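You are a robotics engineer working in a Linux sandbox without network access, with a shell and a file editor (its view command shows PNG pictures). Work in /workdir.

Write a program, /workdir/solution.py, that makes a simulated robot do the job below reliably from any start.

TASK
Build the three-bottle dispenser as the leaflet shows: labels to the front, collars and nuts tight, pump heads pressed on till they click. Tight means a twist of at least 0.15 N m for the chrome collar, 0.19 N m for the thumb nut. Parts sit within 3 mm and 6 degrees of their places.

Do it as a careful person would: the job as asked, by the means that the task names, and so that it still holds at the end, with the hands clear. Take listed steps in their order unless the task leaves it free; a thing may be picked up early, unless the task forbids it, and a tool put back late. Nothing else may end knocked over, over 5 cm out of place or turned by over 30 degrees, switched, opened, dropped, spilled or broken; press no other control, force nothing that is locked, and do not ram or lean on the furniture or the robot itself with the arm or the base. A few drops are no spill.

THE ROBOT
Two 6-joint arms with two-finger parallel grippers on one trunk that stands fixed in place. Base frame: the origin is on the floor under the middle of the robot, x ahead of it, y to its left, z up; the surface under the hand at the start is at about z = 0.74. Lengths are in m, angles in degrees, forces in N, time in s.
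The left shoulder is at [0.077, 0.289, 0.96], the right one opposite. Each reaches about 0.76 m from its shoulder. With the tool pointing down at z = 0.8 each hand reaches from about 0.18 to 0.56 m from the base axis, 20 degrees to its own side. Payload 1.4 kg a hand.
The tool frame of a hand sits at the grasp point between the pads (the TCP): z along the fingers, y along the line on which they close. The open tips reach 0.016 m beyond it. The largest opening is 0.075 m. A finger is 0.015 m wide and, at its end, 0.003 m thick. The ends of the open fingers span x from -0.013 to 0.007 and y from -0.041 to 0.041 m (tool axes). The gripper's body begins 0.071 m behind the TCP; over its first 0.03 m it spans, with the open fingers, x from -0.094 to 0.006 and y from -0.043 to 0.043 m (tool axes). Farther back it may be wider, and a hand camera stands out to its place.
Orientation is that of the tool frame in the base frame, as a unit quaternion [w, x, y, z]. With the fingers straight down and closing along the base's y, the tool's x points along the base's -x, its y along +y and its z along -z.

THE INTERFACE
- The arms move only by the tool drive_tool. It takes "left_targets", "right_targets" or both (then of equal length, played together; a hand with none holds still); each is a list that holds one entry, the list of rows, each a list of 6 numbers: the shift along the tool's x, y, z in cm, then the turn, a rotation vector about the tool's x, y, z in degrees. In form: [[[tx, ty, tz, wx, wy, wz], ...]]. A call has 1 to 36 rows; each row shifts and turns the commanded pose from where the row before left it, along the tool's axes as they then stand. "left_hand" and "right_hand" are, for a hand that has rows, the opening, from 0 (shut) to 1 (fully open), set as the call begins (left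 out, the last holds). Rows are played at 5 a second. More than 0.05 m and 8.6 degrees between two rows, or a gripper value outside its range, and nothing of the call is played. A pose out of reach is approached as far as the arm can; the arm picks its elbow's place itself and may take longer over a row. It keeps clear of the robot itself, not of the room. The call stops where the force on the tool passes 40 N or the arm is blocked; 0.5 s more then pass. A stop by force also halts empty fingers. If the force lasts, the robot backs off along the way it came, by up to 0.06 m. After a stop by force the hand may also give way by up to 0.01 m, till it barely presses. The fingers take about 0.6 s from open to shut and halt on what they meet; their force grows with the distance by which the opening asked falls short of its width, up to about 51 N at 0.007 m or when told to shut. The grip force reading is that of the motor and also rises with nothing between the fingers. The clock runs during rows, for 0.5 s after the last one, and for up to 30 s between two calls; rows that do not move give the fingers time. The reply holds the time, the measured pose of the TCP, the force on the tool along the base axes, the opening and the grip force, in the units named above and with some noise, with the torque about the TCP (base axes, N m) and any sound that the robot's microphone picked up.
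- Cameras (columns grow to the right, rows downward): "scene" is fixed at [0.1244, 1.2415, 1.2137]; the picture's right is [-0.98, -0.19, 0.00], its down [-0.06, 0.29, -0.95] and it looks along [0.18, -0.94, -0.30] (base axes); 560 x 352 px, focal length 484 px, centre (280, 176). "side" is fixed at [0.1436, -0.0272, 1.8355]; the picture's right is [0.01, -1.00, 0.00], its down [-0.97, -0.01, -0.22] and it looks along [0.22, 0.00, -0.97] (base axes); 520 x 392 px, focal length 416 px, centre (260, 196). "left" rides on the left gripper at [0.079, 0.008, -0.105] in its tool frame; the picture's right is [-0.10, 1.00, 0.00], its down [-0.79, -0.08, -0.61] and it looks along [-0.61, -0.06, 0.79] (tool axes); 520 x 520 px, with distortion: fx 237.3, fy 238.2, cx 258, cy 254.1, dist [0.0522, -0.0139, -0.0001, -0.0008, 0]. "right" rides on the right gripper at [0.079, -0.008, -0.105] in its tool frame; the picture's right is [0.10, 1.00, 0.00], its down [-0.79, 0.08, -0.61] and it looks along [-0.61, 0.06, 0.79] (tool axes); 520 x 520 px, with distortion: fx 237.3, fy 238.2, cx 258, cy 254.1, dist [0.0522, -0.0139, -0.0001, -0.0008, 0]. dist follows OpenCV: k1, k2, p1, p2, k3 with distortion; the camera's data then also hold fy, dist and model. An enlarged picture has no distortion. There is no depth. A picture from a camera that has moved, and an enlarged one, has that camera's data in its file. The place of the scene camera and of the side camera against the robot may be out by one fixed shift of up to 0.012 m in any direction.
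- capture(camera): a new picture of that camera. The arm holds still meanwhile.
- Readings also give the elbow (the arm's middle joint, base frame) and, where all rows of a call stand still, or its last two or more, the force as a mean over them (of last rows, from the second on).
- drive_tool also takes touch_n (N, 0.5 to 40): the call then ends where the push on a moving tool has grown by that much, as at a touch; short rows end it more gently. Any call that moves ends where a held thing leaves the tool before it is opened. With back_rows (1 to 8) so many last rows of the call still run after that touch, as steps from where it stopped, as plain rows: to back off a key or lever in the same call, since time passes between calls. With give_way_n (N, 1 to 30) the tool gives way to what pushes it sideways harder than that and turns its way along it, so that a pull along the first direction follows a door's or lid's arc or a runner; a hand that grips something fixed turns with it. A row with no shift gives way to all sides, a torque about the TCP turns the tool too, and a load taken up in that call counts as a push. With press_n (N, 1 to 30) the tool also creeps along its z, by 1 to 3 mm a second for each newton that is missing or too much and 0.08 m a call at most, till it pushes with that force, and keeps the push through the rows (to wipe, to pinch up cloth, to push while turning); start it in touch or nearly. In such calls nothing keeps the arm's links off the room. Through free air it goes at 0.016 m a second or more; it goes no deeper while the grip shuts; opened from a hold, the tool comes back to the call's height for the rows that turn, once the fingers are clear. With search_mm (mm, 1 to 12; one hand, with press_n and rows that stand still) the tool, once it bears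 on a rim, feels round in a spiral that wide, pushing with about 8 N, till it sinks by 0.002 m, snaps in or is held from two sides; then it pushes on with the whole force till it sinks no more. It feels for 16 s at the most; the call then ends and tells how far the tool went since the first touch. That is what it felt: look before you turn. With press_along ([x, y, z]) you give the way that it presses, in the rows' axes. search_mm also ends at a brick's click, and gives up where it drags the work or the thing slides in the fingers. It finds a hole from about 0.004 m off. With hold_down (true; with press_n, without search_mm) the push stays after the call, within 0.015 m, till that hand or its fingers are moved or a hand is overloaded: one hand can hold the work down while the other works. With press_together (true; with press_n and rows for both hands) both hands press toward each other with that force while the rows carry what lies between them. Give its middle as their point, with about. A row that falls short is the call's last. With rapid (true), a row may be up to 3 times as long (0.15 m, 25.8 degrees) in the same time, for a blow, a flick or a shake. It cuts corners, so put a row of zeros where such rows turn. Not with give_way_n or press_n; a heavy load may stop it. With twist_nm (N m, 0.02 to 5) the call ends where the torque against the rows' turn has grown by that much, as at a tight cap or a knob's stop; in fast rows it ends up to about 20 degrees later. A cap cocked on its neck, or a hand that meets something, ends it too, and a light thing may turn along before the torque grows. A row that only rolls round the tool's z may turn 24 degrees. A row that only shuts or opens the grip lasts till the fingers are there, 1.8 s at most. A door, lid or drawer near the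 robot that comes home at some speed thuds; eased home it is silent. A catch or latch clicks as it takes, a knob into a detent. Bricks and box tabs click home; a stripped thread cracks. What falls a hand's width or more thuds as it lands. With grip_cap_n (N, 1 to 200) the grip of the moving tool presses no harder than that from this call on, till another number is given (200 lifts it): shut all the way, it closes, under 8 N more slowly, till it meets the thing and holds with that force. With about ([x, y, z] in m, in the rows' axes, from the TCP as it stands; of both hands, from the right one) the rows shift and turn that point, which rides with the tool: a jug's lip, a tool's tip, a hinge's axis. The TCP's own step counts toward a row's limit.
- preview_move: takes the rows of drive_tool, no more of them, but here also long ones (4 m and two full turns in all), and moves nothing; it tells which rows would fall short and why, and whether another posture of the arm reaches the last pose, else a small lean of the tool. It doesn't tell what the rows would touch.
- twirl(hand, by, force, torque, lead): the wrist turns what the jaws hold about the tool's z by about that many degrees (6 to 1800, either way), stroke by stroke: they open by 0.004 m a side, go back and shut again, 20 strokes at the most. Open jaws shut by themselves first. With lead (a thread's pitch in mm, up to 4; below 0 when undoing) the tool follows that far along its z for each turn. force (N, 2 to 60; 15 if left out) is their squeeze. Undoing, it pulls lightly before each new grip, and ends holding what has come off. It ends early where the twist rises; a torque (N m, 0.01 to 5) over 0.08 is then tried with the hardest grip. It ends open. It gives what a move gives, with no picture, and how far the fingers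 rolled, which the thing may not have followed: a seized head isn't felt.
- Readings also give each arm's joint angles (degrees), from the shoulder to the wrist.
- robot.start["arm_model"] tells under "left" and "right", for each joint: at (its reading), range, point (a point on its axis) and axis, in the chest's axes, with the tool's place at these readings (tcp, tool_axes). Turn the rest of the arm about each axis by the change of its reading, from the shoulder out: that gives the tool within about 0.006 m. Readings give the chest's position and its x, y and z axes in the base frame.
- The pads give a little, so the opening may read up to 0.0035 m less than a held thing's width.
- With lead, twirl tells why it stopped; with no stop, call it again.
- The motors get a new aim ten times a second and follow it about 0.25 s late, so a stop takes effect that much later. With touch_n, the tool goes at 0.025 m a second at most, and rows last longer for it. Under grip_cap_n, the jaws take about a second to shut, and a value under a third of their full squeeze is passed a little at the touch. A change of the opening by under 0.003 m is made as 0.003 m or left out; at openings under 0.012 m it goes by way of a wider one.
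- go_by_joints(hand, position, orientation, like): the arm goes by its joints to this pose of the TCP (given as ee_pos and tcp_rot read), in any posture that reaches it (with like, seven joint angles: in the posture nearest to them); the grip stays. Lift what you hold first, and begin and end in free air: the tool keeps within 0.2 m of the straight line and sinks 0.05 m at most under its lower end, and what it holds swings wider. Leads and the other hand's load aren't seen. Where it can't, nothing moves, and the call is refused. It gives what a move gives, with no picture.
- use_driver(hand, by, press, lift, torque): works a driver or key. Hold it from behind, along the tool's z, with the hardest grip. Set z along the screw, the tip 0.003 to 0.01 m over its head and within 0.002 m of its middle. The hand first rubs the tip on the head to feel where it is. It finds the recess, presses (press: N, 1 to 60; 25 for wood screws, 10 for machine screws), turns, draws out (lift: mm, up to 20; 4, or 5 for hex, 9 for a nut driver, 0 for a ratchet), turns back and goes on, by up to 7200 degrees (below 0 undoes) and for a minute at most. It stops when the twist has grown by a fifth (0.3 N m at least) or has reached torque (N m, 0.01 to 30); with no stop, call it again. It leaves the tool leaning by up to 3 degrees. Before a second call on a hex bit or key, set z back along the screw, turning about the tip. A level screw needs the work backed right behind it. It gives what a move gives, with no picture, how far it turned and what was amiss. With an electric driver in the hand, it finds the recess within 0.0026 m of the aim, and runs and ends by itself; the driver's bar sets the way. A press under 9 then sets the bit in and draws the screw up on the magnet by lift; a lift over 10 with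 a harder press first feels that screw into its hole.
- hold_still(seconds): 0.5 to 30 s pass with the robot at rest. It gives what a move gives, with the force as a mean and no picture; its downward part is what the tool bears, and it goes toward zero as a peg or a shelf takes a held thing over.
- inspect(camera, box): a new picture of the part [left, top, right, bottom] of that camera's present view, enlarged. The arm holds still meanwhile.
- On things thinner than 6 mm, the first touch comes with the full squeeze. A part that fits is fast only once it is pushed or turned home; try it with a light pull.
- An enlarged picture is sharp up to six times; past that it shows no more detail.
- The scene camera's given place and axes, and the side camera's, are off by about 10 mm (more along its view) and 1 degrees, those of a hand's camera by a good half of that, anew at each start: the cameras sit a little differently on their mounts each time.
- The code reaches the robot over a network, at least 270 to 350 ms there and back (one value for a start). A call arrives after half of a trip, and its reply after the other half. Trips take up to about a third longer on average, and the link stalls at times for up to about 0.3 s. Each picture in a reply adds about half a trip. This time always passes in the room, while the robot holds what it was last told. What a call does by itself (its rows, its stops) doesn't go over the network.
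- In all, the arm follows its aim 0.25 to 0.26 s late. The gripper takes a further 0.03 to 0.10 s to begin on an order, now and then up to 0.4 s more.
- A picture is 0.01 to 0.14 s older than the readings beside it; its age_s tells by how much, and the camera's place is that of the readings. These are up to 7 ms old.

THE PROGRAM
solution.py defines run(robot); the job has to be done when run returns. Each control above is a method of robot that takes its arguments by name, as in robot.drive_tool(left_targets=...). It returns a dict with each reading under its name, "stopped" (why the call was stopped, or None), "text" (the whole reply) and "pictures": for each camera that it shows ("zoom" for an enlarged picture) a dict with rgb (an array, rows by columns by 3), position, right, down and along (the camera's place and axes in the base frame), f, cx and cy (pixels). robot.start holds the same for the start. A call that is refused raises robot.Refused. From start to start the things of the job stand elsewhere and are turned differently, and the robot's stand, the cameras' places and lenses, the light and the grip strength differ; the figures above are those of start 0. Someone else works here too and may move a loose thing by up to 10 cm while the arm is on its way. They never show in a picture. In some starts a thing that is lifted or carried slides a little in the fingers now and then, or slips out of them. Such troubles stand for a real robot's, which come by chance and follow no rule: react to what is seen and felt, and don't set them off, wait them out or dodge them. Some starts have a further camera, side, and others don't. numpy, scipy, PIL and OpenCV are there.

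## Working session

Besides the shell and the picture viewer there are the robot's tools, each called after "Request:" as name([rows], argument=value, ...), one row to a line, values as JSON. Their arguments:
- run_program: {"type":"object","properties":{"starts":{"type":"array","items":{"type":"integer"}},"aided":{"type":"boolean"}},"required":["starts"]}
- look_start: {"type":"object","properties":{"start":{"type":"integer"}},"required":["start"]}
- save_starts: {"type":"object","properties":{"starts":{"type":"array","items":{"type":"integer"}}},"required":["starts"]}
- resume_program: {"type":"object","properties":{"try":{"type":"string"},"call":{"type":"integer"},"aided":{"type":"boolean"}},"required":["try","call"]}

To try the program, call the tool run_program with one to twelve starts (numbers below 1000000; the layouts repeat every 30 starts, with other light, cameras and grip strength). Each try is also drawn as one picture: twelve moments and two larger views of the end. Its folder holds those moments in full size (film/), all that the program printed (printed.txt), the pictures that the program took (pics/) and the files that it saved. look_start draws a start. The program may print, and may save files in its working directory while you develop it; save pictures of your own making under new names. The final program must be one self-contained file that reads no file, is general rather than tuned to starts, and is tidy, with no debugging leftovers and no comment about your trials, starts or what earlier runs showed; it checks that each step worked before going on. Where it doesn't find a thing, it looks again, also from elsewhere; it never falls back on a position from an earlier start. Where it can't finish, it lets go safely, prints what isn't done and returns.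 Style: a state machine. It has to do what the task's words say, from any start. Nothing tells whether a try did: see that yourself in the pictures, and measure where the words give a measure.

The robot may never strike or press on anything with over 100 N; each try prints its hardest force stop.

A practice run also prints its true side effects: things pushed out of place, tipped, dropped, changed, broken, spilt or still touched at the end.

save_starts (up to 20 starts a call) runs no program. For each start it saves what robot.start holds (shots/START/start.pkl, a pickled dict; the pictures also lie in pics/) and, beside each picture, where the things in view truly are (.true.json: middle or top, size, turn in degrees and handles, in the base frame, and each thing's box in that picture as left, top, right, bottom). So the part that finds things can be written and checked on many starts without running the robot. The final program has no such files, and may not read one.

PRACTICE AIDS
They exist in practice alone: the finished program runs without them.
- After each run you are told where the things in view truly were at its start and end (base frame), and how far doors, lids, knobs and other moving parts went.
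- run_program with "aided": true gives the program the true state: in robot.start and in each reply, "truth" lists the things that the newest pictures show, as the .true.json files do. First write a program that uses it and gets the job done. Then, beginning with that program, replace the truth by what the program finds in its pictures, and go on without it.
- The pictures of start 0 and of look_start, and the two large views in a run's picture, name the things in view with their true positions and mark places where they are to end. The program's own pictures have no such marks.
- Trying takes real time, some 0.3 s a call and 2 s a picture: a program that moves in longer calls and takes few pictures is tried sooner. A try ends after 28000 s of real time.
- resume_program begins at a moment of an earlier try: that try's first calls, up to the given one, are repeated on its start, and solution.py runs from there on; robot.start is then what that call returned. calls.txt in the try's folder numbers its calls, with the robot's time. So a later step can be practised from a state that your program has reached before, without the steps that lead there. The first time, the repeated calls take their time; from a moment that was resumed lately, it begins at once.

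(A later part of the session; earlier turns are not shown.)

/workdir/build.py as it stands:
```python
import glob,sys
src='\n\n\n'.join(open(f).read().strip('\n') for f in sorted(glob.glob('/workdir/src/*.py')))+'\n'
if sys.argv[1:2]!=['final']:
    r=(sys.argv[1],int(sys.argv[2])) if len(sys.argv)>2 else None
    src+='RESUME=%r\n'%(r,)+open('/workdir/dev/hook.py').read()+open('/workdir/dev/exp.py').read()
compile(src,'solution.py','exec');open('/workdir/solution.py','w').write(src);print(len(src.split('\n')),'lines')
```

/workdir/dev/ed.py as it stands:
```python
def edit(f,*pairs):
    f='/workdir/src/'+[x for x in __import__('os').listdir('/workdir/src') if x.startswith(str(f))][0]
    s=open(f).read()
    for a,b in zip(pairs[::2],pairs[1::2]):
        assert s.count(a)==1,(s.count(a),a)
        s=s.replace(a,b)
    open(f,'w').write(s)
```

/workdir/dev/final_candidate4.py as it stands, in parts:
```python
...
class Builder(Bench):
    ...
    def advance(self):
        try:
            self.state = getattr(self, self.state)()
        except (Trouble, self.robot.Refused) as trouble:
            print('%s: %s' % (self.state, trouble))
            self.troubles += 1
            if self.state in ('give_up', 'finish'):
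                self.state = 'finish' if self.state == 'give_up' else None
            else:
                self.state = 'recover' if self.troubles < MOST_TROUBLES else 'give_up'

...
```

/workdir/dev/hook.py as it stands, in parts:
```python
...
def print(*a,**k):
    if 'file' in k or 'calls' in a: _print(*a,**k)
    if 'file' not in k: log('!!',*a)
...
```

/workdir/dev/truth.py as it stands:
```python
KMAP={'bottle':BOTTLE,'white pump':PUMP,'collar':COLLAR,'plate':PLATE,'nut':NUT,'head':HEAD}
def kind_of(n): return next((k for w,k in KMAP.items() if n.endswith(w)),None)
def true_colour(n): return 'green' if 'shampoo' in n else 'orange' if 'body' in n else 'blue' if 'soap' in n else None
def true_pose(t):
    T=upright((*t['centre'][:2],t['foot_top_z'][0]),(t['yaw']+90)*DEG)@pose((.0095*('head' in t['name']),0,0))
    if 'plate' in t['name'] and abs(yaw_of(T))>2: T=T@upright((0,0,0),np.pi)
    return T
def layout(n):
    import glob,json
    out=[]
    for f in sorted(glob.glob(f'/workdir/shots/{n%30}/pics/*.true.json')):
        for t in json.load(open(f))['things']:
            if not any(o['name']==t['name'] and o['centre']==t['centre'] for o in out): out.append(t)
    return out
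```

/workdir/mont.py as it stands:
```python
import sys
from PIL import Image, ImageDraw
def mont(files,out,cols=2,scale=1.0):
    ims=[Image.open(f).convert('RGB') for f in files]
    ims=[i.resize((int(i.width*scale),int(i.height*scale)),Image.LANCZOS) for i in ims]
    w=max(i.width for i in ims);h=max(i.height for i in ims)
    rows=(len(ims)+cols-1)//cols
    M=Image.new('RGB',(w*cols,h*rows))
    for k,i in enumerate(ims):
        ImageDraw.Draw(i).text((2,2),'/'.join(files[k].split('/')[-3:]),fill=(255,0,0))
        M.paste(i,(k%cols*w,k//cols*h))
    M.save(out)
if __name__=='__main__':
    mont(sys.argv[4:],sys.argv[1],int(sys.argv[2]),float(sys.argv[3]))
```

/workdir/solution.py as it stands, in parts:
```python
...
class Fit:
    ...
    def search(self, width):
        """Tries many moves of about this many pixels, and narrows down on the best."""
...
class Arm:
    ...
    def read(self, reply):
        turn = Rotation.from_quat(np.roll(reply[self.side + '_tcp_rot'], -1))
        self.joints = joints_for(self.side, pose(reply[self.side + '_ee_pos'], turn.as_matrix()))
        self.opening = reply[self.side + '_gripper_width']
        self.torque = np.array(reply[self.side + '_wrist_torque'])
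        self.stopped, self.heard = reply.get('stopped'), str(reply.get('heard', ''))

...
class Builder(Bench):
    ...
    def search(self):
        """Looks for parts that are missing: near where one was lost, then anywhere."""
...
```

```bash
cd /workdir && python3 - <<'E'
import ast,builtins,re,collections
s=open('solution.py').read();t=ast.parse(s)
stores=set();loads=collections.Counter();attrs=collections.Counter();defs=[]
for n in ast.walk(t):
    if isinstance(n,ast.Name): (stores.add(n.id) if isinstance(n.ctx,ast.Store) else loads.update([n.id]))
    elif isinstance(n,(ast.FunctionDef,ast.ClassDef)): stores.add(n.name);defs.append(n.name)
    elif isinstance(n,ast.arg): stores.add(n.arg)
    elif isinstance(n,ast.alias): stores.add(n.asname or n.name)
    elif isinstance(n,ast.Attribute) and isinstance(n.ctx,ast.Load): attrs[n.attr]+=1
print('undefined',[k for k in loads if k not in stores and not hasattr(builtins,k)])
print('unused',[k for k in stores if not loads[k] and not attrs[k] and "'%s'"%k not in s])
print('attr set never read',{n.attr for n in ast.walk(t) if isinstance(n,ast.Attribute) and isinstance(n.ctx,ast.Store) and not attrs[n.attr]})
print([l for l in s.split('\n') if re.search(r'\b(truth|open\(|trial[s]|starts|debug|print)',l)])
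E
cat src/65_find.py; sed -n 110,150p src/60_world.py
```

```text
undefined ['trouble']
unused ['rays', 'run', '__str__', '_']
attr set never read set()
["            print('%s: %s' % (self.state, trouble))", "        print('Not done: ' + ', '.join(map(str, self.open_jobs())) if self.open_jobs()"]
# ------------------------------------------------------------------------ finding things

HUES = {'orange': 31, 'green': 90, 'blue': 207}
LEVELS = (0.003, 0.028, 0.06, 0.092)        # over the table, at which a part may come to rest
LOOSELY = np.array([4 * MM, 4 * MM, 8 * MM, 7 * DEG, 7 * DEG, 4 * DEG])


def colour_at(view, points):
    """The nearest hue's name, the saturation and the brightness (against the whole picture's)
    that the picture shows at these points."""
    rgb = np.float32(np.median(sample(view.rgb, view.project(points)), 0) / view.cast)
    hue, saturation, value = cv2.cvtColor(rgb[None, None], cv2.COLOR_RGB2HSV)[0, 0]
    return (min(HUES, key=lambda name: abs(HUES[name] - hue)), saturation,
            value / np.percentile((view.rgb[::8, ::8] / view.cast).max(2), 75))


class Scan:
    """A picture laid flat over a square of the table, to look for shapes all over it."""

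    MARGIN = 0.14

    def __init__(self, view, centre, reach, cell):
        self.view, self.cell, self.levels = view, cell, {}
        self.eye = view.pose[:3, 3] - (*centre[:2], 0)
        self.margin, count = int(self.MARGIN / cell), int((reach + self.MARGIN) / cell)
        self.grid = centre[:2] + cell * np.moveaxis(np.mgrid[-count:count, -count:count], 0, 2)

    def level(self, height):
        """The edges at a height, as complex numbers: their strength at twice their angle."""
        if height not in self.levels:
            pixels = self.view.project(np.dstack([self.grid, np.full(self.grid.shape[:2], height)]))
            flat = np.log(sample(self.view.light, pixels) + 0.015)
            along_x, along_y = np.gradient(flat, axis=(0, 1))
            edges = -((along_x + 1j * along_y) ** 2).sum(2)
            edges *= ((pixels > 8) & (pixels < self.view.size - 8)).all(2)
            self.levels[height] = ndimage.gaussian_filter(edges / (np.abs(edges) + 0.02), 0.8)
        return self.levels[height]

    def score(self, shape, frame):
        """For each cell, how well the shape would lie on edges if it stood there."""
        plan = shape.outline(carry(inverse(frame), self.eye))
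        points, along = carry(frame, plan[:, :3]), plan[:, 3:] @ frame[:3, :3].T
        sight = self.eye - points
        along = (along - sight * along[:, 2:] / sight[:, 2:]) @ (1, -1j, 0)
        flat = np.flatnonzero(np.abs(along) > 0.5)
        flat, size = flat[::len(flat) // 150 + 1], len(self.grid) - 2 * self.margin
        total = np.zeros((size, size), np.complex64)
        for point, way in zip(points[flat], along[flat]):
            row, column = self.margin + np.round(point[:2] / self.cell).astype(int)
            edges = self.level(round(point[2] / (4 * MM)) * 4 * MM)
            total += edges[row:row + size, column:column + size] * complex(way / abs(way)) ** 2
        return total.real / len(flat)

    def find(self, shape, frames, count):
        """The likeliest poses, in order. Each is one of these frames, moved over the table."""
        scores = np.array([self.score(shape, frame) for frame in frames])
        best = scores.max(0)
        peaks = np.argwhere((best == ndimage.maximum_filter(best, 11)) & (best > 0.15))
        return [pose((*self.grid[self.margin + row, self.margin + column], 0))
                @ frames[scores[:, row, column].argmax()]
                for row, column in sorted(peaks, key=lambda peak: -best[tuple(peak)])[:count]]


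def spot_stand(view, centre):
    """The stand's fit in a picture and the colours of its pockets' tags, or None."""
    frames = [upright(UP * TABLE, yaw * DEG) for yaw in range(-88, 90, 4)]
    tags = [np.mgrid[-33:-28:2, y - 21:y + 22:2, 24:25].reshape(3, -1).T * MM for y in POCKETS]
    for guess in Scan(view, centre, 0.25, 3 * MM).find(STAND, frames, 3):
        fit = Fit(view, STAND, guess, np.repeat([12 * MM, 2.5 * DEG], 3))
        colours = [colour_at(view, carry(fit.pose, tag))[0] for tag in tags]
        if fit.quality > 0.65 and view.sees(carry(fit.pose, np.vstack(tags))).mean() > 0.9:
            if set(colours) == set(HUES):
                return fit, colours
    return None


def faces(bottle):
    """A bottle's pose with each of its four sides in turn taken for the label."""
    return [bottle @ upright((0, 0, 0), quarter * 90 * DEG) for quarter in range(4)]


def facing(bottle, eye):
    """How squarely the label is turned toward the eye."""
    sight = carry(inverse(bottle), eye) - LABEL.mean(0)
    return -sight[0] / np.linalg.norm(sight)


def label_shows(view, bottle, colour, others):
    """1 if the label is where this pose has it, -1 if that side is bare, 0 if it isn't seen."""
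    points = carry(bottle, LABEL)
    points = points[view.sees(points, others)]
    if facing(bottle, view.pose[:3, 3]) < 0.35 or len(points) < 0.4 * len(LABEL):
        return 0
    hue, saturation, _ = colour_at(view, points)
    return -1 if hue == colour and saturation > 0.28 else int(saturation < 0.24)


def as_laid_out(kind):
    """The poses to try for a part that stands as it was laid out, and how far off they may be."""
    return ([upright(UP * (TABLE + kind.foot), yaw * DEG) for yaw in kind.yaws],
            np.array([2 * MM, 2 * MM, 2 * MM, 0, 0, 4 * DEG * kind.keyed]))


def as_dropped(kind, level):
    """The like for each way in which it may have come to rest about this high over the table."""
    ways = [([upright(UP * (TABLE + level), yaw * DEG) @ kind.resting(tip, spin)
              for yaw in (range(0, 360, 6) if tip % 180 else kind.yaws)], LOOSELY)
            for tip, spin in kind.falls]
    if not kind.foot:
        frames, spread = as_laid_out(kind)
        ways.append(([lifted(frame, level) for frame in frames], np.where(spread, LOOSELY, 0)))
    return ways


def as_leaning(kind, level):
    """The like for a part that leans on something."""
    return [([upright(UP * (TABLE + level), yaw * DEG) @ kind.resting(tip, spin)
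              for yaw in range(0, 360, 18) for spin in kind.yaws[::2]], LOOSELY * (1, 1, 1, 1, 1, 2))
            for tip in range(20, 50 if kind is PLATE else 170, 18)]


def spot_parts(scan, kind, ways, others, quality=0.64):
    """The parts of a kind that a scan shows so well, at rest in one of these ways."""
    view, found = scan.view, []

    def likely(guess):
        skin = carry(guess, kind.skin)
        return kind.tone(*colour_at(view, skin)[1:]) and view.sees(skin, others).mean() > 0.6

    for frames, spread in ways:
        for guess in itertools.islice(filter(likely, scan.find(kind.shape, frames, 80)), 8):
            colour = colour_at(view, carry(guess, kind.skin))[0]
            if kind is BOTTLE:
                guess = min(faces(guess), key=lambda face: facing(face, view.pose[:3, 3]))
            rack = [(guess, RACK.solids)] if kind is PUMP and not fallen(guess) else []
            fit = Fit(view, kind.shape, guess, spread, others + rack, carry(guess, kind.middle))
            if fit.quality > quality and fit.share > (0.45 if rack else 0.75):
                found.append(part(kind, fit.pose, colour if kind is BOTTLE else None))
                found[-1].merit = fit.quality ** 2 * fit.count * fit.share
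    return found


def apart(things):
    """Of things that would be in one another's place, only the one that was seen best."""
    kept = []
    for thing in sorted(things, key=lambda thing: -thing.merit):
        if all(other.gap(thing.points()) > 3 * MM for other in kept):
            kept.append(thing)
    return kept
# For a part that fell into a cramped place: tighter holds, and shut fingers set on top of it.
ENDWISE = dict(pitches=[0], rolls=(-90, 90))
PINCHES = {kind: [hold.snug() for hold in kind.holds + more] for kind, more in {
    BOTTLE: [], PUMP: [], PLATE: [], COLLAR: [Hold(15, 1.5, **ENDWISE)], NUT: [Hold(14, 1, **ENDWISE)],
    HEAD: [Hold(21, 4.5, **ENDWISE), Hold(6.3, 10.2, off=(-25, 0), **ENDWISE),
           Hold(7.7, 9.5, (0, 180), 0, (-25, 0))]}.items()}
FINGERTIPS = Hold(0, 0, pitches=range(-15, 46, 15), rolls=range(-30, 31, 15), askew=45, spare=0)


def fallen(frame):
    return tilt_of(frame) > 15 * DEG


def flat_on_table(kind, frame):
    return kind is PLATE and frame[2, 3] < TABLE + kind.foot / 2


class Thing:
    """A shape at a pose. If it is a part of the dispenser, it also has a kind."""

    def __init__(self, shape, frame, kind=None, colour=None):
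        self.shape, self.pose, self.kind, self.colour = shape, frame, kind, colour
        self.merit = 0.0                    # how well it was seen
        self.label_known = kind is not BOTTLE
        corners = np.vstack([solid.corners for solid in shape.solids])
        self.low, self.high = corners.min(0), corners.max(0)

    def middle(self):
        return carry(self.pose, self.kind.middle)

    def near(self, others):
        """Those of these parts that are of its kind and about in its place."""
        return [other for other in others
                if other.kind is self.kind and np.linalg.norm(other.middle() - self.middle()) < 0.02]

    def corners(self):
        return carry(self.pose, box_corners(*zip(self.low, self.high)))

    def points(self, scale=1.0):
        """Points all over a part, or inside it."""
        return carry(self.pose, self.kind.middle + scale * (self.kind.points - self.kind.middle))
```

```bash
cd /workdir && grep -n -A9 "def rays" src/*; grep -n "rays" dev/hook.py dev/lib.py dev/truth.py
```

```text
src/30_vision.py:47:    def rays(self, pixels):
src/30_vision.py-48-        """Directions through these pixels, in the camera's own axes."""
src/30_vision.py-49-        flat = ((np.array(pixels, float) - self.centre) / self.focal).reshape(-1, 1, 2)
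src/30_vision.py-50-        flat = cv2.undistortPoints(flat, np.eye(3), self.dist).reshape(-1, 2)
src/30_vision.py-51-        return np.c_[flat, np.ones(len(flat))]
src/30_vision.py-52-
src/30_vision.py-53-    def sees(self, points, others=()):
src/30_vision.py-54-        """Which points lie in the picture, clear of the hand and of the other things."""
src/30_vision.py-55-        pixels = self.project(points)
src/30_vision.py-56-        inside = ((pixels > 4) & (pixels < self.size - 5)).all(1)
```

```bash
cd /workdir && sed -i 47,52d src/30_vision.py && python3 - <<'E'
exec(open('/workdir/dev/ed.py').read())
edit(80,'except (Trouble, self.robot.Refused) as trouble:','except (Trouble, ValueError, self.robot.Refused) as trouble:')
E
python3 build.py final; cp solution.py dev/final_candidate4.py; tail -8 solution.py; grep -c "Dev\.\|truth" solution.py
```

```text
2264 lines
            self.park(arm)
        return None


def run(robot):
    builder = Builder(robot)
    while builder.state:
        builder.advance()
0
```

Request:
run_program(starts=[20,21,22,23])

```text
start 20: the program ran to its end; ended at 2624 s after 1106 calls; force stops 0; side effects: none; picture: runs/040_start20/film.png
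truly, at the start (base frame, m): square shampoo bottle middle [0.333, 0.392, 0.789], turned -3.0 degrees; white pump middle [0.6, -0.152, 0.795], turned -90.0 degrees; square body wash bottle middle [0.51, 0.494, 0.789], turned 69.0 degrees; white pump middle [0.6, -0.2, 0.795], turned -90.0 degrees; square hand soap bottle middle [0.483, 0.331, 0.789], turned -119.0 degrees; white pump middle [0.6, -0.248, 0.795], turned -90.0 degrees; locking plate middle [0.58, 0.4, 0.754], turned -90.0 degrees; chrome collar middle [0.425, -0.165, 0.747], turned 55.0 degrees; pump head middle [0.498, -0.083, 0.75], turned -85.0 degrees; chrome collar middle [0.515, -0.216, 0.747], turned -97.0 degrees; pump head middle [0.381, -0.101, 0.75], turned 62.0 degrees; chrome collar middle [0.395, -0.237, 0.747], turned -72.0 degrees; pump head middle [0.446, -0.302, 0.75], turned -71.0 degrees; thumb nut middle [0.315, -0.181, 0.747], turned -53.0 degrees; thumb nut middle [0.319, -0.233, 0.747], turned -126.0 degrees; dispenser stand middle [0.47, 0.1, 0.795], turned -90.0 degrees
truly, at the end (base frame, m): square shampoo bottle middle [0.471, 0.164, 0.795], turned -90.0 degrees; white pump middle [0.472, 0.163, 0.825], turned 169.0 degrees; square body wash bottle middle [0.472, 0.102, 0.795], turned -90.0 degrees; white pump middle [0.471, 0.04, 0.825], turned -88.0 degrees; square hand soap bottle middle [0.471, 0.04, 0.795], turned -90.0 degrees; white pump middle [0.472, 0.102, 0.825], turned -57.0 degrees; locking plate middle [0.472, 0.1, 0.834], turned -90.0 degrees; chrome collar middle [0.471, 0.04, 0.842], turned 12.0 degrees; pump head middle [0.463, 0.102, 0.874], turned -91.0 degrees; chrome collar middle [0.472, 0.102, 0.842], turned -90.0 degrees; pump head middle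 [0.461, 0.04, 0.874], turned -90.0 degrees; chrome collar middle [0.471, 0.164, 0.842], turned -36.0 degrees; pump head middle [0.462, 0.163, 0.874], turned -90.0 degrees; thumb nut middle [0.472, 0.217, 0.843], turned -43.0 degrees; thumb nut middle [0.472, -0.015, 0.843], turned -35.0 degrees
read_label: the label of the orange bottle was not found
verify: the pump does not sit right
The dispenser is built.

start 21: the program ran to its end; ended at 2272 s after 931 calls; force stops 0; side effects: none; picture: runs/040_start21/film.png
truly, at the start (base frame, m): square shampoo bottle middle [0.474, 0.461, 0.789], turned -102.0 degrees; white pump middle [0.6, -0.102, 0.795], turned -90.0 degrees; square body wash bottle middle [0.357, 0.583, 0.789], turned 92.0 degrees; white pump middle [0.6, -0.15, 0.795], turned -90.0 degrees; square hand soap bottle middle [0.374, 0.334, 0.789], turned -63.0 degrees; white pump middle [0.6, -0.198, 0.795], turned -90.0 degrees; locking plate middle [0.58, 0.45, 0.754], turned -90.0 degrees; chrome collar middle [0.372, 0.001, 0.747], turned 11.0 degrees; pump head middle [0.409, -0.061, 0.75], turned -37.0 degrees; chrome collar middle [0.512, -0.098, 0.747], turned -62.0 degrees; pump head middle [0.407, -0.126, 0.75], turned -76.0 degrees; chrome collar middle [0.554, -0.229, 0.747], turned -73.0 degrees; pump head middle [0.411, -0.209, 0.75], turned -74.0 degrees; thumb nut middle [0.319, -0.121, 0.747], turned -98.0 degrees; thumb nut middle [0.321, -0.216, 0.747], turned -65.0 degrees; dispenser stand middle [0.47, 0.15, 0.795], turned -90.0 degrees
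truly, at the end (base frame, m): square shampoo bottle middle [0.47, 0.214, 0.795], turned -90.0 degrees; white pump middle [0.472, 0.09, 0.825], turned -71.0 degrees; square body wash bottle middle [0.47, 0.152, 0.795], turned -90.0 degrees; white pump middle [0.471, 0.213, 0.825], turned -118.0 degrees; square hand soap bottle middle [0.471, 0.09, 0.795], turned -90.0 degrees; white pump middle [0.471, 0.151, 0.825], turned -90.0 degrees; locking plate middle [0.471, 0.152, 0.834], turned -90.0 degrees; chrome collar middle [0.47, 0.214, 0.842], turned 40.0 degrees; pump head middle [0.462, 0.151, 0.875], turned -90.0 degrees; chrome collar middle [0.47, 0.152, 0.842], turned -97.0 degrees; pump head middle [0.462, 0.213, 0.874], turned -90.0 degrees; chrome collar middle [0.471, 0.09, 0.842], turned -141.0 degrees; pump head middle [0.463, 0.09, 0.875], turned -91.0 degrees; thumb nut middle [0.471, 0.267, 0.843], turned -4.0 degrees; thumb nut middle [0.471, 0.035, 0.843], turned -176.0 degrees; dispenser stand middle [0.471, 0.151, 0.795], turned -90.0 degrees
verify: the pump does not sit right
The dispenser is built.

start 22: the program ran to its end; ended at 2164 s after 869 calls; force stops 0; side effects: none; picture: runs/040_start22/film.png
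truly, at the start (base frame, m): square shampoo bottle middle [0.406, 0.297, 0.789], turned -99.0 degrees; white pump middle [0.5, -0.202, 0.795], turned -90.0 degrees; square body wash bottle middle [0.41, 0.455, 0.789], turned 27.0 degrees; white pump middle [0.5, -0.25, 0.795], turned -90.0 degrees; square hand soap bottle middle [0.245, 0.185, 0.789], turned -108.0 degrees; white pump middle [0.5, -0.298, 0.795], turned -90.0 degrees; locking plate middle [0.48, 0.35, 0.754], turned -90.0 degrees; chrome collar middle [0.405, -0.128, 0.747], turned -69.0 degrees; pump head middle [0.277, -0.033, 0.75], turned 88.0 degrees; chrome collar middle [0.432, -0.187, 0.747], turned -110.0 degrees; pump head middle [0.308, -0.163, 0.75], turned -102.0 degrees; chrome collar middle [0.374, -0.232, 0.747], turned -63.0 degrees; pump head middle [0.263, -0.297, 0.75], turned -153.0 degrees; thumb nut middle [0.227, -0.137, 0.747], turned 128.0 degrees; thumb nut middle [0.254, -0.222, 0.747], turned -113.0 degrees; dispenser stand middle [0.37, 0.05, 0.795], turned -90.0 degrees
truly, at the end (base frame, m): square shampoo bottle middle [0.368, 0.113, 0.795], turned -90.0 degrees; white pump middle [0.369, 0.051, 0.825], turned -106.0 degrees; square body wash bottle middle [0.369, 0.051, 0.795], turned -91.0 degrees; white pump middle [0.37, -0.012, 0.825], turned -112.0 degrees; square hand soap bottle middle [0.37, -0.011, 0.795], turned -90.0 degrees; white pump middle [0.369, 0.112, 0.825], turned -88.0 degrees; locking plate middle [0.368, 0.051, 0.834], turned -90.0 degrees; chrome collar middle [0.368, 0.113, 0.842], turned -84.0 degrees; pump head middle [0.361, -0.012, 0.874], turned -91.0 degrees; chrome collar middle [0.369, 0.051, 0.842], turned -46.0 degrees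; pump head middle [0.36, 0.112, 0.874], turned -89.0 degrees; chrome collar middle [0.37, -0.011, 0.842], turned -89.0 degrees; pump head middle [0.359, 0.051, 0.874], turned -90.0 degrees; thumb nut middle [0.369, -0.065, 0.843], turned 98.0 degrees; thumb nut middle [0.369, 0.167, 0.843], turned -105.0 degrees
The dispenser is built.

start 23: the program ran to its end; ended at 1997 s after 769 calls; force stops 0; side effects: none; picture: runs/040_start23/film.png
truly, at the start (base frame, m): square shampoo bottle middle [0.448, 0.301, 0.789], turned -116.0 degrees; white pump middle [0.55, -0.252, 0.795], turned -90.0 degrees; square body wash bottle middle [0.363, 0.315, 0.789], turned 36.0 degrees; white pump middle [0.55, -0.3, 0.795], turned -90.0 degrees; square hand soap bottle middle [0.374, 0.215, 0.789], turned -79.0 degrees; white pump middle [0.55, -0.348, 0.795], turned -90.0 degrees; locking plate middle [0.53, 0.3, 0.754], turned -90.0 degrees; chrome collar middle [0.559, -0.17, 0.747], turned 50.0 degrees; pump head middle [0.312, -0.096, 0.75], turned 131.0 degrees; chrome collar middle [0.477, -0.215, 0.747], turned -85.0 degrees; pump head middle [0.308, -0.263, 0.75], turned -96.0 degrees; chrome collar middle [0.422, -0.388, 0.747], turned -114.0 degrees; pump head middle [0.386, -0.296, 0.75], turned 23.0 degrees; thumb nut middle [0.274, -0.197, 0.747], turned -109.0 degrees; thumb nut middle [0.298, -0.37, 0.747], turned -111.0 degrees; dispenser stand middle [0.42, 0.0, 0.795], turned -90.0 degrees
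truly, at the end (base frame, m): square shampoo bottle middle [0.421, 0.062, 0.795], turned -92.0 degrees; white pump middle [0.42, 0.0, 0.825], turned -29.0 degrees; square body wash bottle middle [0.42, 0.0, 0.795], turned -91.0 degrees; white pump middle [0.42, -0.062, 0.825], turned -45.0 degrees; square hand soap bottle middle [0.42, -0.062, 0.795], turned -91.0 degrees; white pump middle [0.421, 0.062, 0.825], turned -84.0 degrees; locking plate middle [0.42, 0.001, 0.834], turned -90.0 degrees; chrome collar middle [0.42, -0.062, 0.842], turned 86.0 degrees; pump head middle [0.411, 0.062, 0.874], turned -90.0 degrees; chrome collar middle [0.421, 0.062, 0.842], turned -110.0 degrees; pump head middle [0.41, -0.062, 0.874], turned -90.0 degrees; chrome collar middle [0.42, 0.0, 0.842], turned -74.0 degrees; pump head middle [0.41, 0.0, 0.874], turned -90.0 degrees; thumb nut middle [0.421, 0.116, 0.843], turned -95.0 degrees; thumb nut middle [0.42, -0.116, 0.843], turned -3.0 degrees
bring: the right hand did not arrive (stopped in row 9 (right hand): the held thing left the tool; the commanded pose is now the measured one)
approach: the head is not where it was
The dispenser is built.
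```

View /workdir/runs/040_start20/film.png

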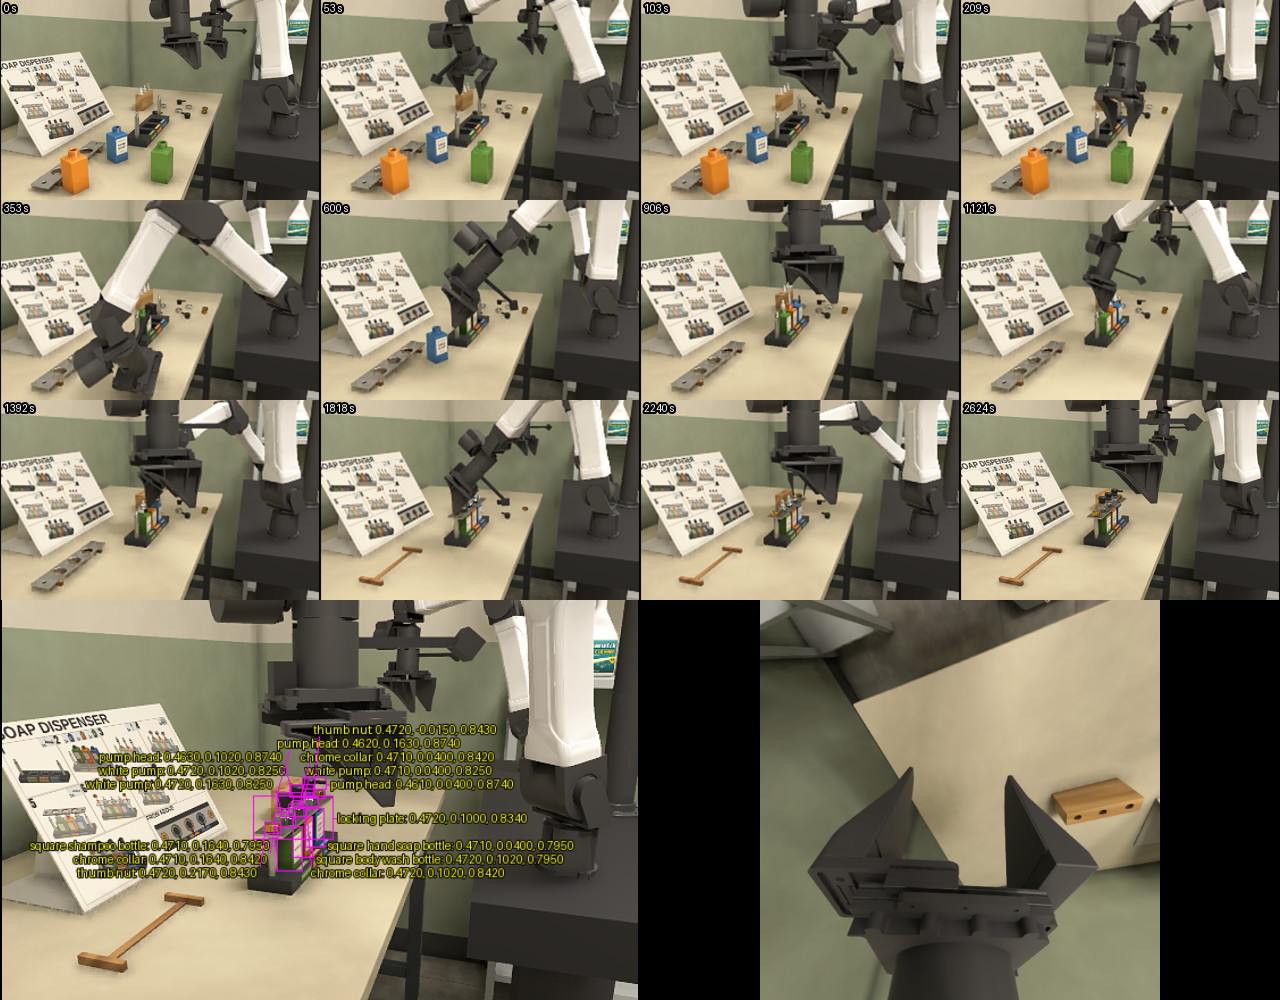

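```bash
cd /workdir; ls runs/040_start20 runs/040_start20/film; ls runs/040_start20/pics | wc -l; ls runs/040_start20/pics | sed -n '1,6p;$p'
```

```text
runs/040_start20:
calls.txt
film
film.png
pics
printed.txt
solution.py

runs/040_start20/film:
00_0s.png
01_53s.png
02_103s.png
03_209s.png
04_353s.png
05_600s.png
06_906s.png
07_1121s.png
08_1392s.png
09_1818s.png
10_2240s.png
11_2624s.png
756
000_left.json
000_left.png
000_right.json
000_right.png
000_scene.json
000_scene.png
998_zoom.png
```

Request:
run_program(starts=[24,25,26,27,28,29])

```text
start 24: the program ran to its end; ended at 1856 s after 754 calls; force stops 0; side effects: none; picture: runs/041_start24/film.png
truly, at the start (base frame, m): square shampoo bottle middle [0.357, 0.315, 0.789], turned 63.0 degrees; white pump middle [0.55, -0.252, 0.795], turned -90.0 degrees; square body wash bottle middle [0.36, 0.39, 0.789], turned -169.0 degrees; white pump middle [0.55, -0.3, 0.795], turned -90.0 degrees; square hand soap bottle middle [0.331, 0.225, 0.789], turned -24.0 degrees; white pump middle [0.55, -0.348, 0.795], turned -90.0 degrees; locking plate middle [0.53, 0.3, 0.754], turned -90.0 degrees; chrome collar middle [0.334, -0.17, 0.747], turned -123.0 degrees; pump head middle [0.354, -0.228, 0.75], turned -93.0 degrees; chrome collar middle [0.465, -0.3, 0.747], turned -68.0 degrees; pump head middle [0.393, -0.299, 0.75], turned -86.0 degrees; chrome collar middle [0.498, -0.406, 0.747], turned -93.0 degrees; pump head middle [0.355, -0.397, 0.75], turned -41.0 degrees; thumb nut middle [0.271, -0.192, 0.747], turned -116.0 degrees; thumb nut middle [0.313, -0.303, 0.747], turned -13.0 degrees; dispenser stand middle [0.42, 0.0, 0.795], turned -90.0 degrees
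truly, at the end (base frame, m): square shampoo bottle middle [0.421, 0.062, 0.795], turned -92.0 degrees; white pump middle [0.42, 0.0, 0.825], turned -38.0 degrees; square body wash bottle middle [0.421, 0.0, 0.795], turned -92.0 degrees; white pump middle [0.421, -0.061, 0.825], turned -133.0 degrees; square hand soap bottle middle [0.421, -0.061, 0.795], turned -90.0 degrees; white pump middle [0.421, 0.063, 0.825], turned -61.0 degrees; locking plate middle [0.419, 0.0, 0.834], turned -90.0 degrees; chrome collar middle [0.421, 0.062, 0.842], turned -155.0 degrees; chrome collar middle [0.421, 0.0, 0.842], turned -50.0 degrees; pump head middle [0.411, 0.063, 0.874], turned -90.0 degrees; chrome collar middle [0.421, -0.061, 0.842], turned -99.0 degrees; pump head middle [0.411, -0.061, 0.874], turned -91.0 degrees; thumb nut middle [0.421, 0.116, 0.843], turned -116.0 degrees; thumb nut middle [0.42, -0.116, 0.843], turned -2.0 degrees
The dispenser is built.

start 25: the program ran to its end; ended at 3123 s after 999 calls; force stops 0; side effects: none; picture: runs/041_start25/film.png
truly, at the start (base frame, m): square shampoo bottle middle [0.53, 0.456, 0.789], turned -62.0 degrees; white pump middle [0.65, -0.152, 0.795], turned -90.0 degrees; square body wash bottle middle [0.412, 0.508, 0.789], turned 59.0 degrees; white pump middle [0.65, -0.2, 0.795], turned -90.0 degrees; square hand soap bottle middle [0.386, 0.283, 0.789], turned -53.0 degrees; white pump middle [0.65, -0.248, 0.795], turned -90.0 degrees; locking plate middle [0.63, 0.4, 0.754], turned -90.0 degrees; chrome collar middle [0.545, -0.08, 0.747], turned -82.0 degrees; pump head middle [0.441, -0.073, 0.75], turned 49.0 degrees; chrome collar middle [0.551, -0.209, 0.747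], turned -79.0 degrees; pump head middle [0.486, -0.175, 0.75], turned -129.0 degrees; chrome collar middle [0.552, -0.297, 0.747], turned -57.0 degrees; pump head middle [0.403, -0.27, 0.75], turned -74.0 degrees; thumb nut middle [0.401, -0.132, 0.747], turned -118.0 degrees; thumb nut middle [0.371, -0.193, 0.747], turned -95.0 degrees
truly, at the end (base frame, m): square shampoo bottle middle [0.521, 0.163, 0.795], turned -90.0 degrees; white pump middle [0.522, 0.039, 0.825], turned -84.0 degrees; square body wash bottle middle [0.521, 0.101, 0.795], turned -90.0 degrees; white pump middle [0.52, 0.163, 0.825], turned -125.0 degrees; square hand soap bottle middle [0.522, 0.039, 0.795], turned -90.0 degrees; white pump middle [0.521, 0.101, 0.825], turned -56.0 degrees; locking plate middle [0.59, 0.155, 0.742], turned -92.0 degrees; chrome collar middle [0.521, 0.101, 0.842], turned -125.0 degrees; pump head middle [0.441, -0.073, 0.75], turned 49.0 degrees; chrome collar middle [0.522, 0.039, 0.842], turned -52.0 degrees; pump head middle [0.486, -0.175, 0.75], turned -129.0 degrees; chrome collar middle [0.521, 0.163, 0.842], turned 15.0 degrees; pump head middle [0.403, -0.27, 0.75], turned -74.0 degrees; thumb nut middle [0.401, -0.132, 0.747], turned -118.0 degrees; thumb nut middle [0.371, -0.193, 0.747], turned -95.0 degrees
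verify: the pump does not sit right
insert: the plate is not in the fingers
bring: no clear way for the left hand
align: the plate is not in the fingers
choose: there is no way to bring the plate at 0 mm
choose: there is no way to bring the plate at 0 mm
choose: there is no way to bring the plate at 0 mm
choose: there is no way to bring the plate at 0 mm
choose: there is no way to bring the plate at 0 mm
choose: there is no way to bring the plate at 0 mm
choose: there is no way to bring the plate at 0 mm
Not done: plate at 0 mm, nut at 116 mm, nut at -116 mm, head at 62 mm, head at 0 mm, head at -62 mm

start 26: the program ran to its end; ended at 1832 s after 747 calls; force stops 0; side effects: none; picture: runs/041_start26/film.png
truly, at the start (base frame, m): square shampoo bottle middle [0.319, 0.323, 0.789], turned -116.0 degrees; white pump middle [0.55, -0.252, 0.795], turned -90.0 degrees; square body wash bottle middle [0.327, 0.455, 0.789], turned -144.0 degrees; white pump middle [0.55, -0.3, 0.795], turned -90.0 degrees; square hand soap bottle middle [0.29, 0.19, 0.789], turned -113.0 degrees; white pump middle [0.55, -0.348, 0.795], turned -90.0 degrees; locking plate middle [0.53, 0.3, 0.754], turned -90.0 degrees; chrome collar middle [0.524, -0.138, 0.747], turned -62.0 degrees; pump head middle [0.376, -0.198, 0.75], turned -105.0 degrees; chrome collar middle [0.481, -0.246, 0.747], turned -87.0 degrees; pump head middle [0.382, -0.264, 0.75], turned -112.0 degrees; chrome collar middle [0.485, -0.397, 0.747], turned 38.0 degrees; pump head middle [0.397, -0.344, 0.75], turned -85.0 degrees; thumb nut middle [0.298, -0.231, 0.747], turned 41.0 degrees; thumb nut middle [0.29, -0.336, 0.747], turned 6.0 degrees; dispenser stand middle [0.42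, 0.0, 0.795], turned -90.0 degrees
truly, at the end (base frame, m): square shampoo bottle middle [0.421, 0.063, 0.795], turned -90.0 degrees; white pump middle [0.421, 0.001, 0.825], turned -14.0 degrees; square body wash bottle middle [0.42, 0.0, 0.795], turned -91.0 degrees; white pump middle [0.42, -0.061, 0.825], turned -42.0 degrees; square hand soap bottle middle [0.42, -0.062, 0.795], turned -91.0 degrees; white pump middle [0.421, 0.064, 0.825], turned -78.0 degrees; locking plate middle [0.421, 0.0, 0.834], turned -90.0 degrees; chrome collar middle [0.42, 0.0, 0.842], turned -50.0 degrees; pump head middle [0.411, -0.061, 0.874], turned -90.0 degrees; chrome collar middle [0.42, -0.062, 0.842], turned -64.0 degrees; pump head middle [0.411, 0.001, 0.874], turned -91.0 degrees; chrome collar middle [0.421, 0.063, 0.842], turned 36.0 degrees; pump head middle [0.412, 0.064, 0.874], turned -91.0 degrees; thumb nut middle [0.421, 0.117, 0.843], turned 39.0 degrees; thumb nut middle [0.42, -0.115, 0.843], turned 116.0 degrees
approach: the nut is not where it was
The dispenser is built.

start 27: the program ran to its end; ended at 2076 s after 790 calls; force stops 0; side effects: none; picture: runs/041_start27/film.png
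truly, at the start (base frame, m): square shampoo bottle middle [0.379, 0.342, 0.789], turned -53.0 degrees; white pump middle [0.55, -0.252, 0.795], turned -90.0 degrees; square body wash bottle middle [0.403, 0.487, 0.789], turned 177.0 degrees; white pump middle [0.55, -0.3, 0.795], turned -90.0 degrees; square hand soap bottle middle [0.402, 0.259, 0.789], turned -69.0 degrees; white pump middle [0.55, -0.348, 0.795], turned -90.0 degrees; locking plate middle [0.53, 0.3, 0.754], turned -90.0 degrees; chrome collar middle [0.484, -0.235, 0.747], turned -72.0 degrees; pump head middle [0.372, -0.186, 0.75], turned -135.0 degrees; chrome collar middle [0.593, -0.19, 0.747], turned -37.0 degrees; pump head middle [0.314, -0.308, 0.75], turned -111.0 degrees; chrome collar middle [0.406, -0.273, 0.747], turned -60.0 degrees; pump head middle [0.392, -0.408, 0.75], turned -77.0 degrees; thumb nut middle [0.301, -0.148, 0.747], turned 83.0 degrees; thumb nut middle [0.279, -0.244, 0.747], turned -113.0 degrees; dispenser stand middle [0.42, 0.0, 0.795], turned -90.0 degrees
truly, at the end (base frame, m): square shampoo bottle middle [0.421, 0.062, 0.795], turned -91.0 degrees; white pump middle [0.421, 0.0, 0.825], turned -34.0 degrees; square body wash bottle middle [0.42, 0.0, 0.795], turned -90.0 degrees; white pump middle [0.419, -0.062, 0.825], turned -133.0 degrees; square hand soap bottle middle [0.42, -0.062, 0.795], turned -90.0 degrees; white pump middle [0.421, 0.063, 0.825], turned -62.0 degrees; locking plate middle [0.419, 0.0, 0.834], turned -90.0 degrees; chrome collar middle [0.42, 0.0, 0.842], turned -57.0 degrees; pump head middle [0.411, 0.0, 0.874], turned -91.0 degrees; chrome collar middle [0.42, -0.062, 0.842], turned -8.0 degrees; pump head middle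 [0.41, -0.062, 0.874], turned -90.0 degrees; chrome collar middle [0.421, 0.062, 0.842], turned 0.0 degrees; pump head middle [0.412, 0.063, 0.874], turned -91.0 degrees; thumb nut middle [0.421, 0.116, 0.843], turned 71.0 degrees; thumb nut middle [0.42, -0.116, 0.843], turned -129.0 degrees
approach: the collar is not where it was
The dispenser is built.

start 28: the program ran to its end; ended at 2053 s after 768 calls; force stops 0; side effects: none; picture: runs/041_start28/film.png
truly, at the start (base frame, m): square shampoo bottle middle [0.347, 0.296, 0.789], turned 161.0 degrees; white pump middle [0.5, -0.252, 0.795], turned -90.0 degrees; square body wash bottle middle [0.316, 0.416, 0.789], turned -84.0 degrees; white pump middle [0.5, -0.3, 0.795], turned -90.0 degrees; square hand soap bottle middle [0.279, 0.197, 0.789], turned -98.0 degrees; white pump middle [0.5, -0.348, 0.795], turned -90.0 degrees; locking plate middle [0.48, 0.3, 0.754], turned -90.0 degrees; chrome collar middle [0.45, -0.15, 0.747], turned -68.0 degrees; pump head middle [0.272, -0.239, 0.75], turned -111.0 degrees; chrome collar middle [0.409, -0.267, 0.747], turned -92.0 degrees; pump head middle [0.311, -0.178, 0.75], turned -73.0 degrees; chrome collar middle [0.335, -0.243, 0.747], turned -60.0 degrees; pump head middle [0.286, -0.303, 0.75], turned 105.0 degrees; thumb nut middle [0.232, -0.141, 0.747], turned -61.0 degrees; thumb nut middle [0.213, -0.293, 0.747], turned -74.0 degrees; dispenser stand middle [0.37, 0.0, 0.795], turned -90.0 degrees
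truly, at the end (base frame, m): square shampoo bottle middle [0.37, 0.063, 0.795], turned -91.0 degrees; white pump middle [0.37, 0.063, 0.825], turned 1.0 degrees; square body wash bottle middle [0.369, 0.0, 0.795], turned -90.0 degrees; white pump middle [0.371, -0.062, 0.825], turned -45.0 degrees; square hand soap bottle middle [0.37, -0.062, 0.795], turned -90.0 degrees; white pump middle [0.369, 0.001, 0.825], turned 21.0 degrees; locking plate middle [0.37, -0.001, 0.834], turned -90.0 degrees; chrome collar middle [0.37, 0.063, 0.842], turned -38.0 degrees; pump head middle [0.359, 0.001, 0.874], turned -90.0 degrees; chrome collar middle [0.37, -0.062, 0.842], turned -138.0 degrees; pump head middle [0.361, 0.063, 0.874], turned -91.0 degrees; chrome collar middle [0.369, 0.0, 0.842], turned -46.0 degrees; pump head middle [0.361, -0.062, 0.874], turned -90.0 degrees; thumb nut middle [0.37, 0.116, 0.843], turned -64.0 degrees; thumb nut middle [0.369, -0.116, 0.843], turned -105.0 degrees
bring: the left hand did not arrive (stopped in row 11 (left hand): the held thing left the tool; the commanded pose is now the measured one)
The dispenser is built.

start 29: the program ran to its end; ended at 1988 s after 876 calls; force stops 0; side effects: none; picture: runs/041_start29/film.png
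truly, at the start (base frame, m): square shampoo bottle middle [0.344, 0.287, 0.789], turned 96.0 degrees; white pump middle [0.6, -0.252, 0.795], turned -90.0 degrees; square body wash bottle middle [0.445, 0.416, 0.789], turned 40.0 degrees; white pump middle [0.6, -0.3, 0.795], turned -90.0 degrees; square hand soap bottle middle [0.336, 0.116, 0.789], turned -67.0 degrees; white pump middle [0.6, -0.348, 0.795], turned -90.0 degrees; locking plate middle [0.58, 0.3, 0.754], turned -90.0 degrees; chrome collar middle [0.617, -0.122, 0.747], turned -79.0 degrees; pump head middle [0.345, -0.21, 0.75], turned -91.0 degrees; chrome collar middle [0.481, -0.27, 0.747], turned -65.0 degrees; pump head middle [0.318, -0.278, 0.75], turned -76.0 degrees; chrome collar middle [0.482, -0.351, 0.747], turned -115.0 degrees; pump head middle [0.419, -0.267, 0.75], turned -45.0 degrees; thumb nut middle [0.315, -0.159, 0.747], turned 54.0 degrees; thumb nut middle [0.346, -0.336, 0.747], turned -77.0 degrees; dispenser stand middle [0.47, 0.0, 0.795], turned -90.0 degrees
truly, at the end (base frame, m): square shampoo bottle middle [0.472, 0.063, 0.795], turned -90.0 degrees; white pump middle [0.472, 0.002, 0.825], turned -30.0 degrees; square body wash bottle middle [0.472, 0.001, 0.795], turned -91.0 degrees; white pump middle [0.472, -0.061, 0.825], turned -115.0 degrees; square hand soap bottle middle [0.471, -0.061, 0.795], turned -92.0 degrees; white pump middle [0.473, 0.064, 0.825], turned -88.0 degrees; locking plate middle [0.471, 0.001, 0.834], turned -91.0 degrees; chrome collar middle [0.471, -0.061, 0.842], turned -100.0 degrees; pump head middle [0.463, 0.002, 0.874], turned -91.0 degrees; chrome collar middle [0.472, 0.001, 0.842], turned -22.0 degrees; pump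 head middle [0.462, -0.061, 0.874], turned -90.0 degrees; chrome collar middle [0.472, 0.063, 0.842], turned -90.0 degrees; pump head middle [0.463, 0.064, 0.874], turned -91.0 degrees; thumb nut middle [0.472, 0.117, 0.843], turned 37.0 degrees; thumb nut middle [0.471, -0.115, 0.843], turned 7.0 degrees
The dispenser is built.
```

```bash
cd /workdir; cmp solution.py dev/final_candidate4.py && echo same; ls runs/041_start24/pics/*.png | sort -t/ -k4 -n | tail -4; python3 mont.py /tmp/m.png 3 0.9 $(ls runs/041_start24/pics/*.png | sort -t/ -k4 -n | tail -2) $(ls runs/041_start24/film/*.png | tail -1)
```

```text
same
runs/041_start24/pics/810_zoom.png
runs/041_start24/pics/812_zoom.png
runs/041_start24/pics/818_right.png
runs/041_start24/pics/819_zoom.png
```

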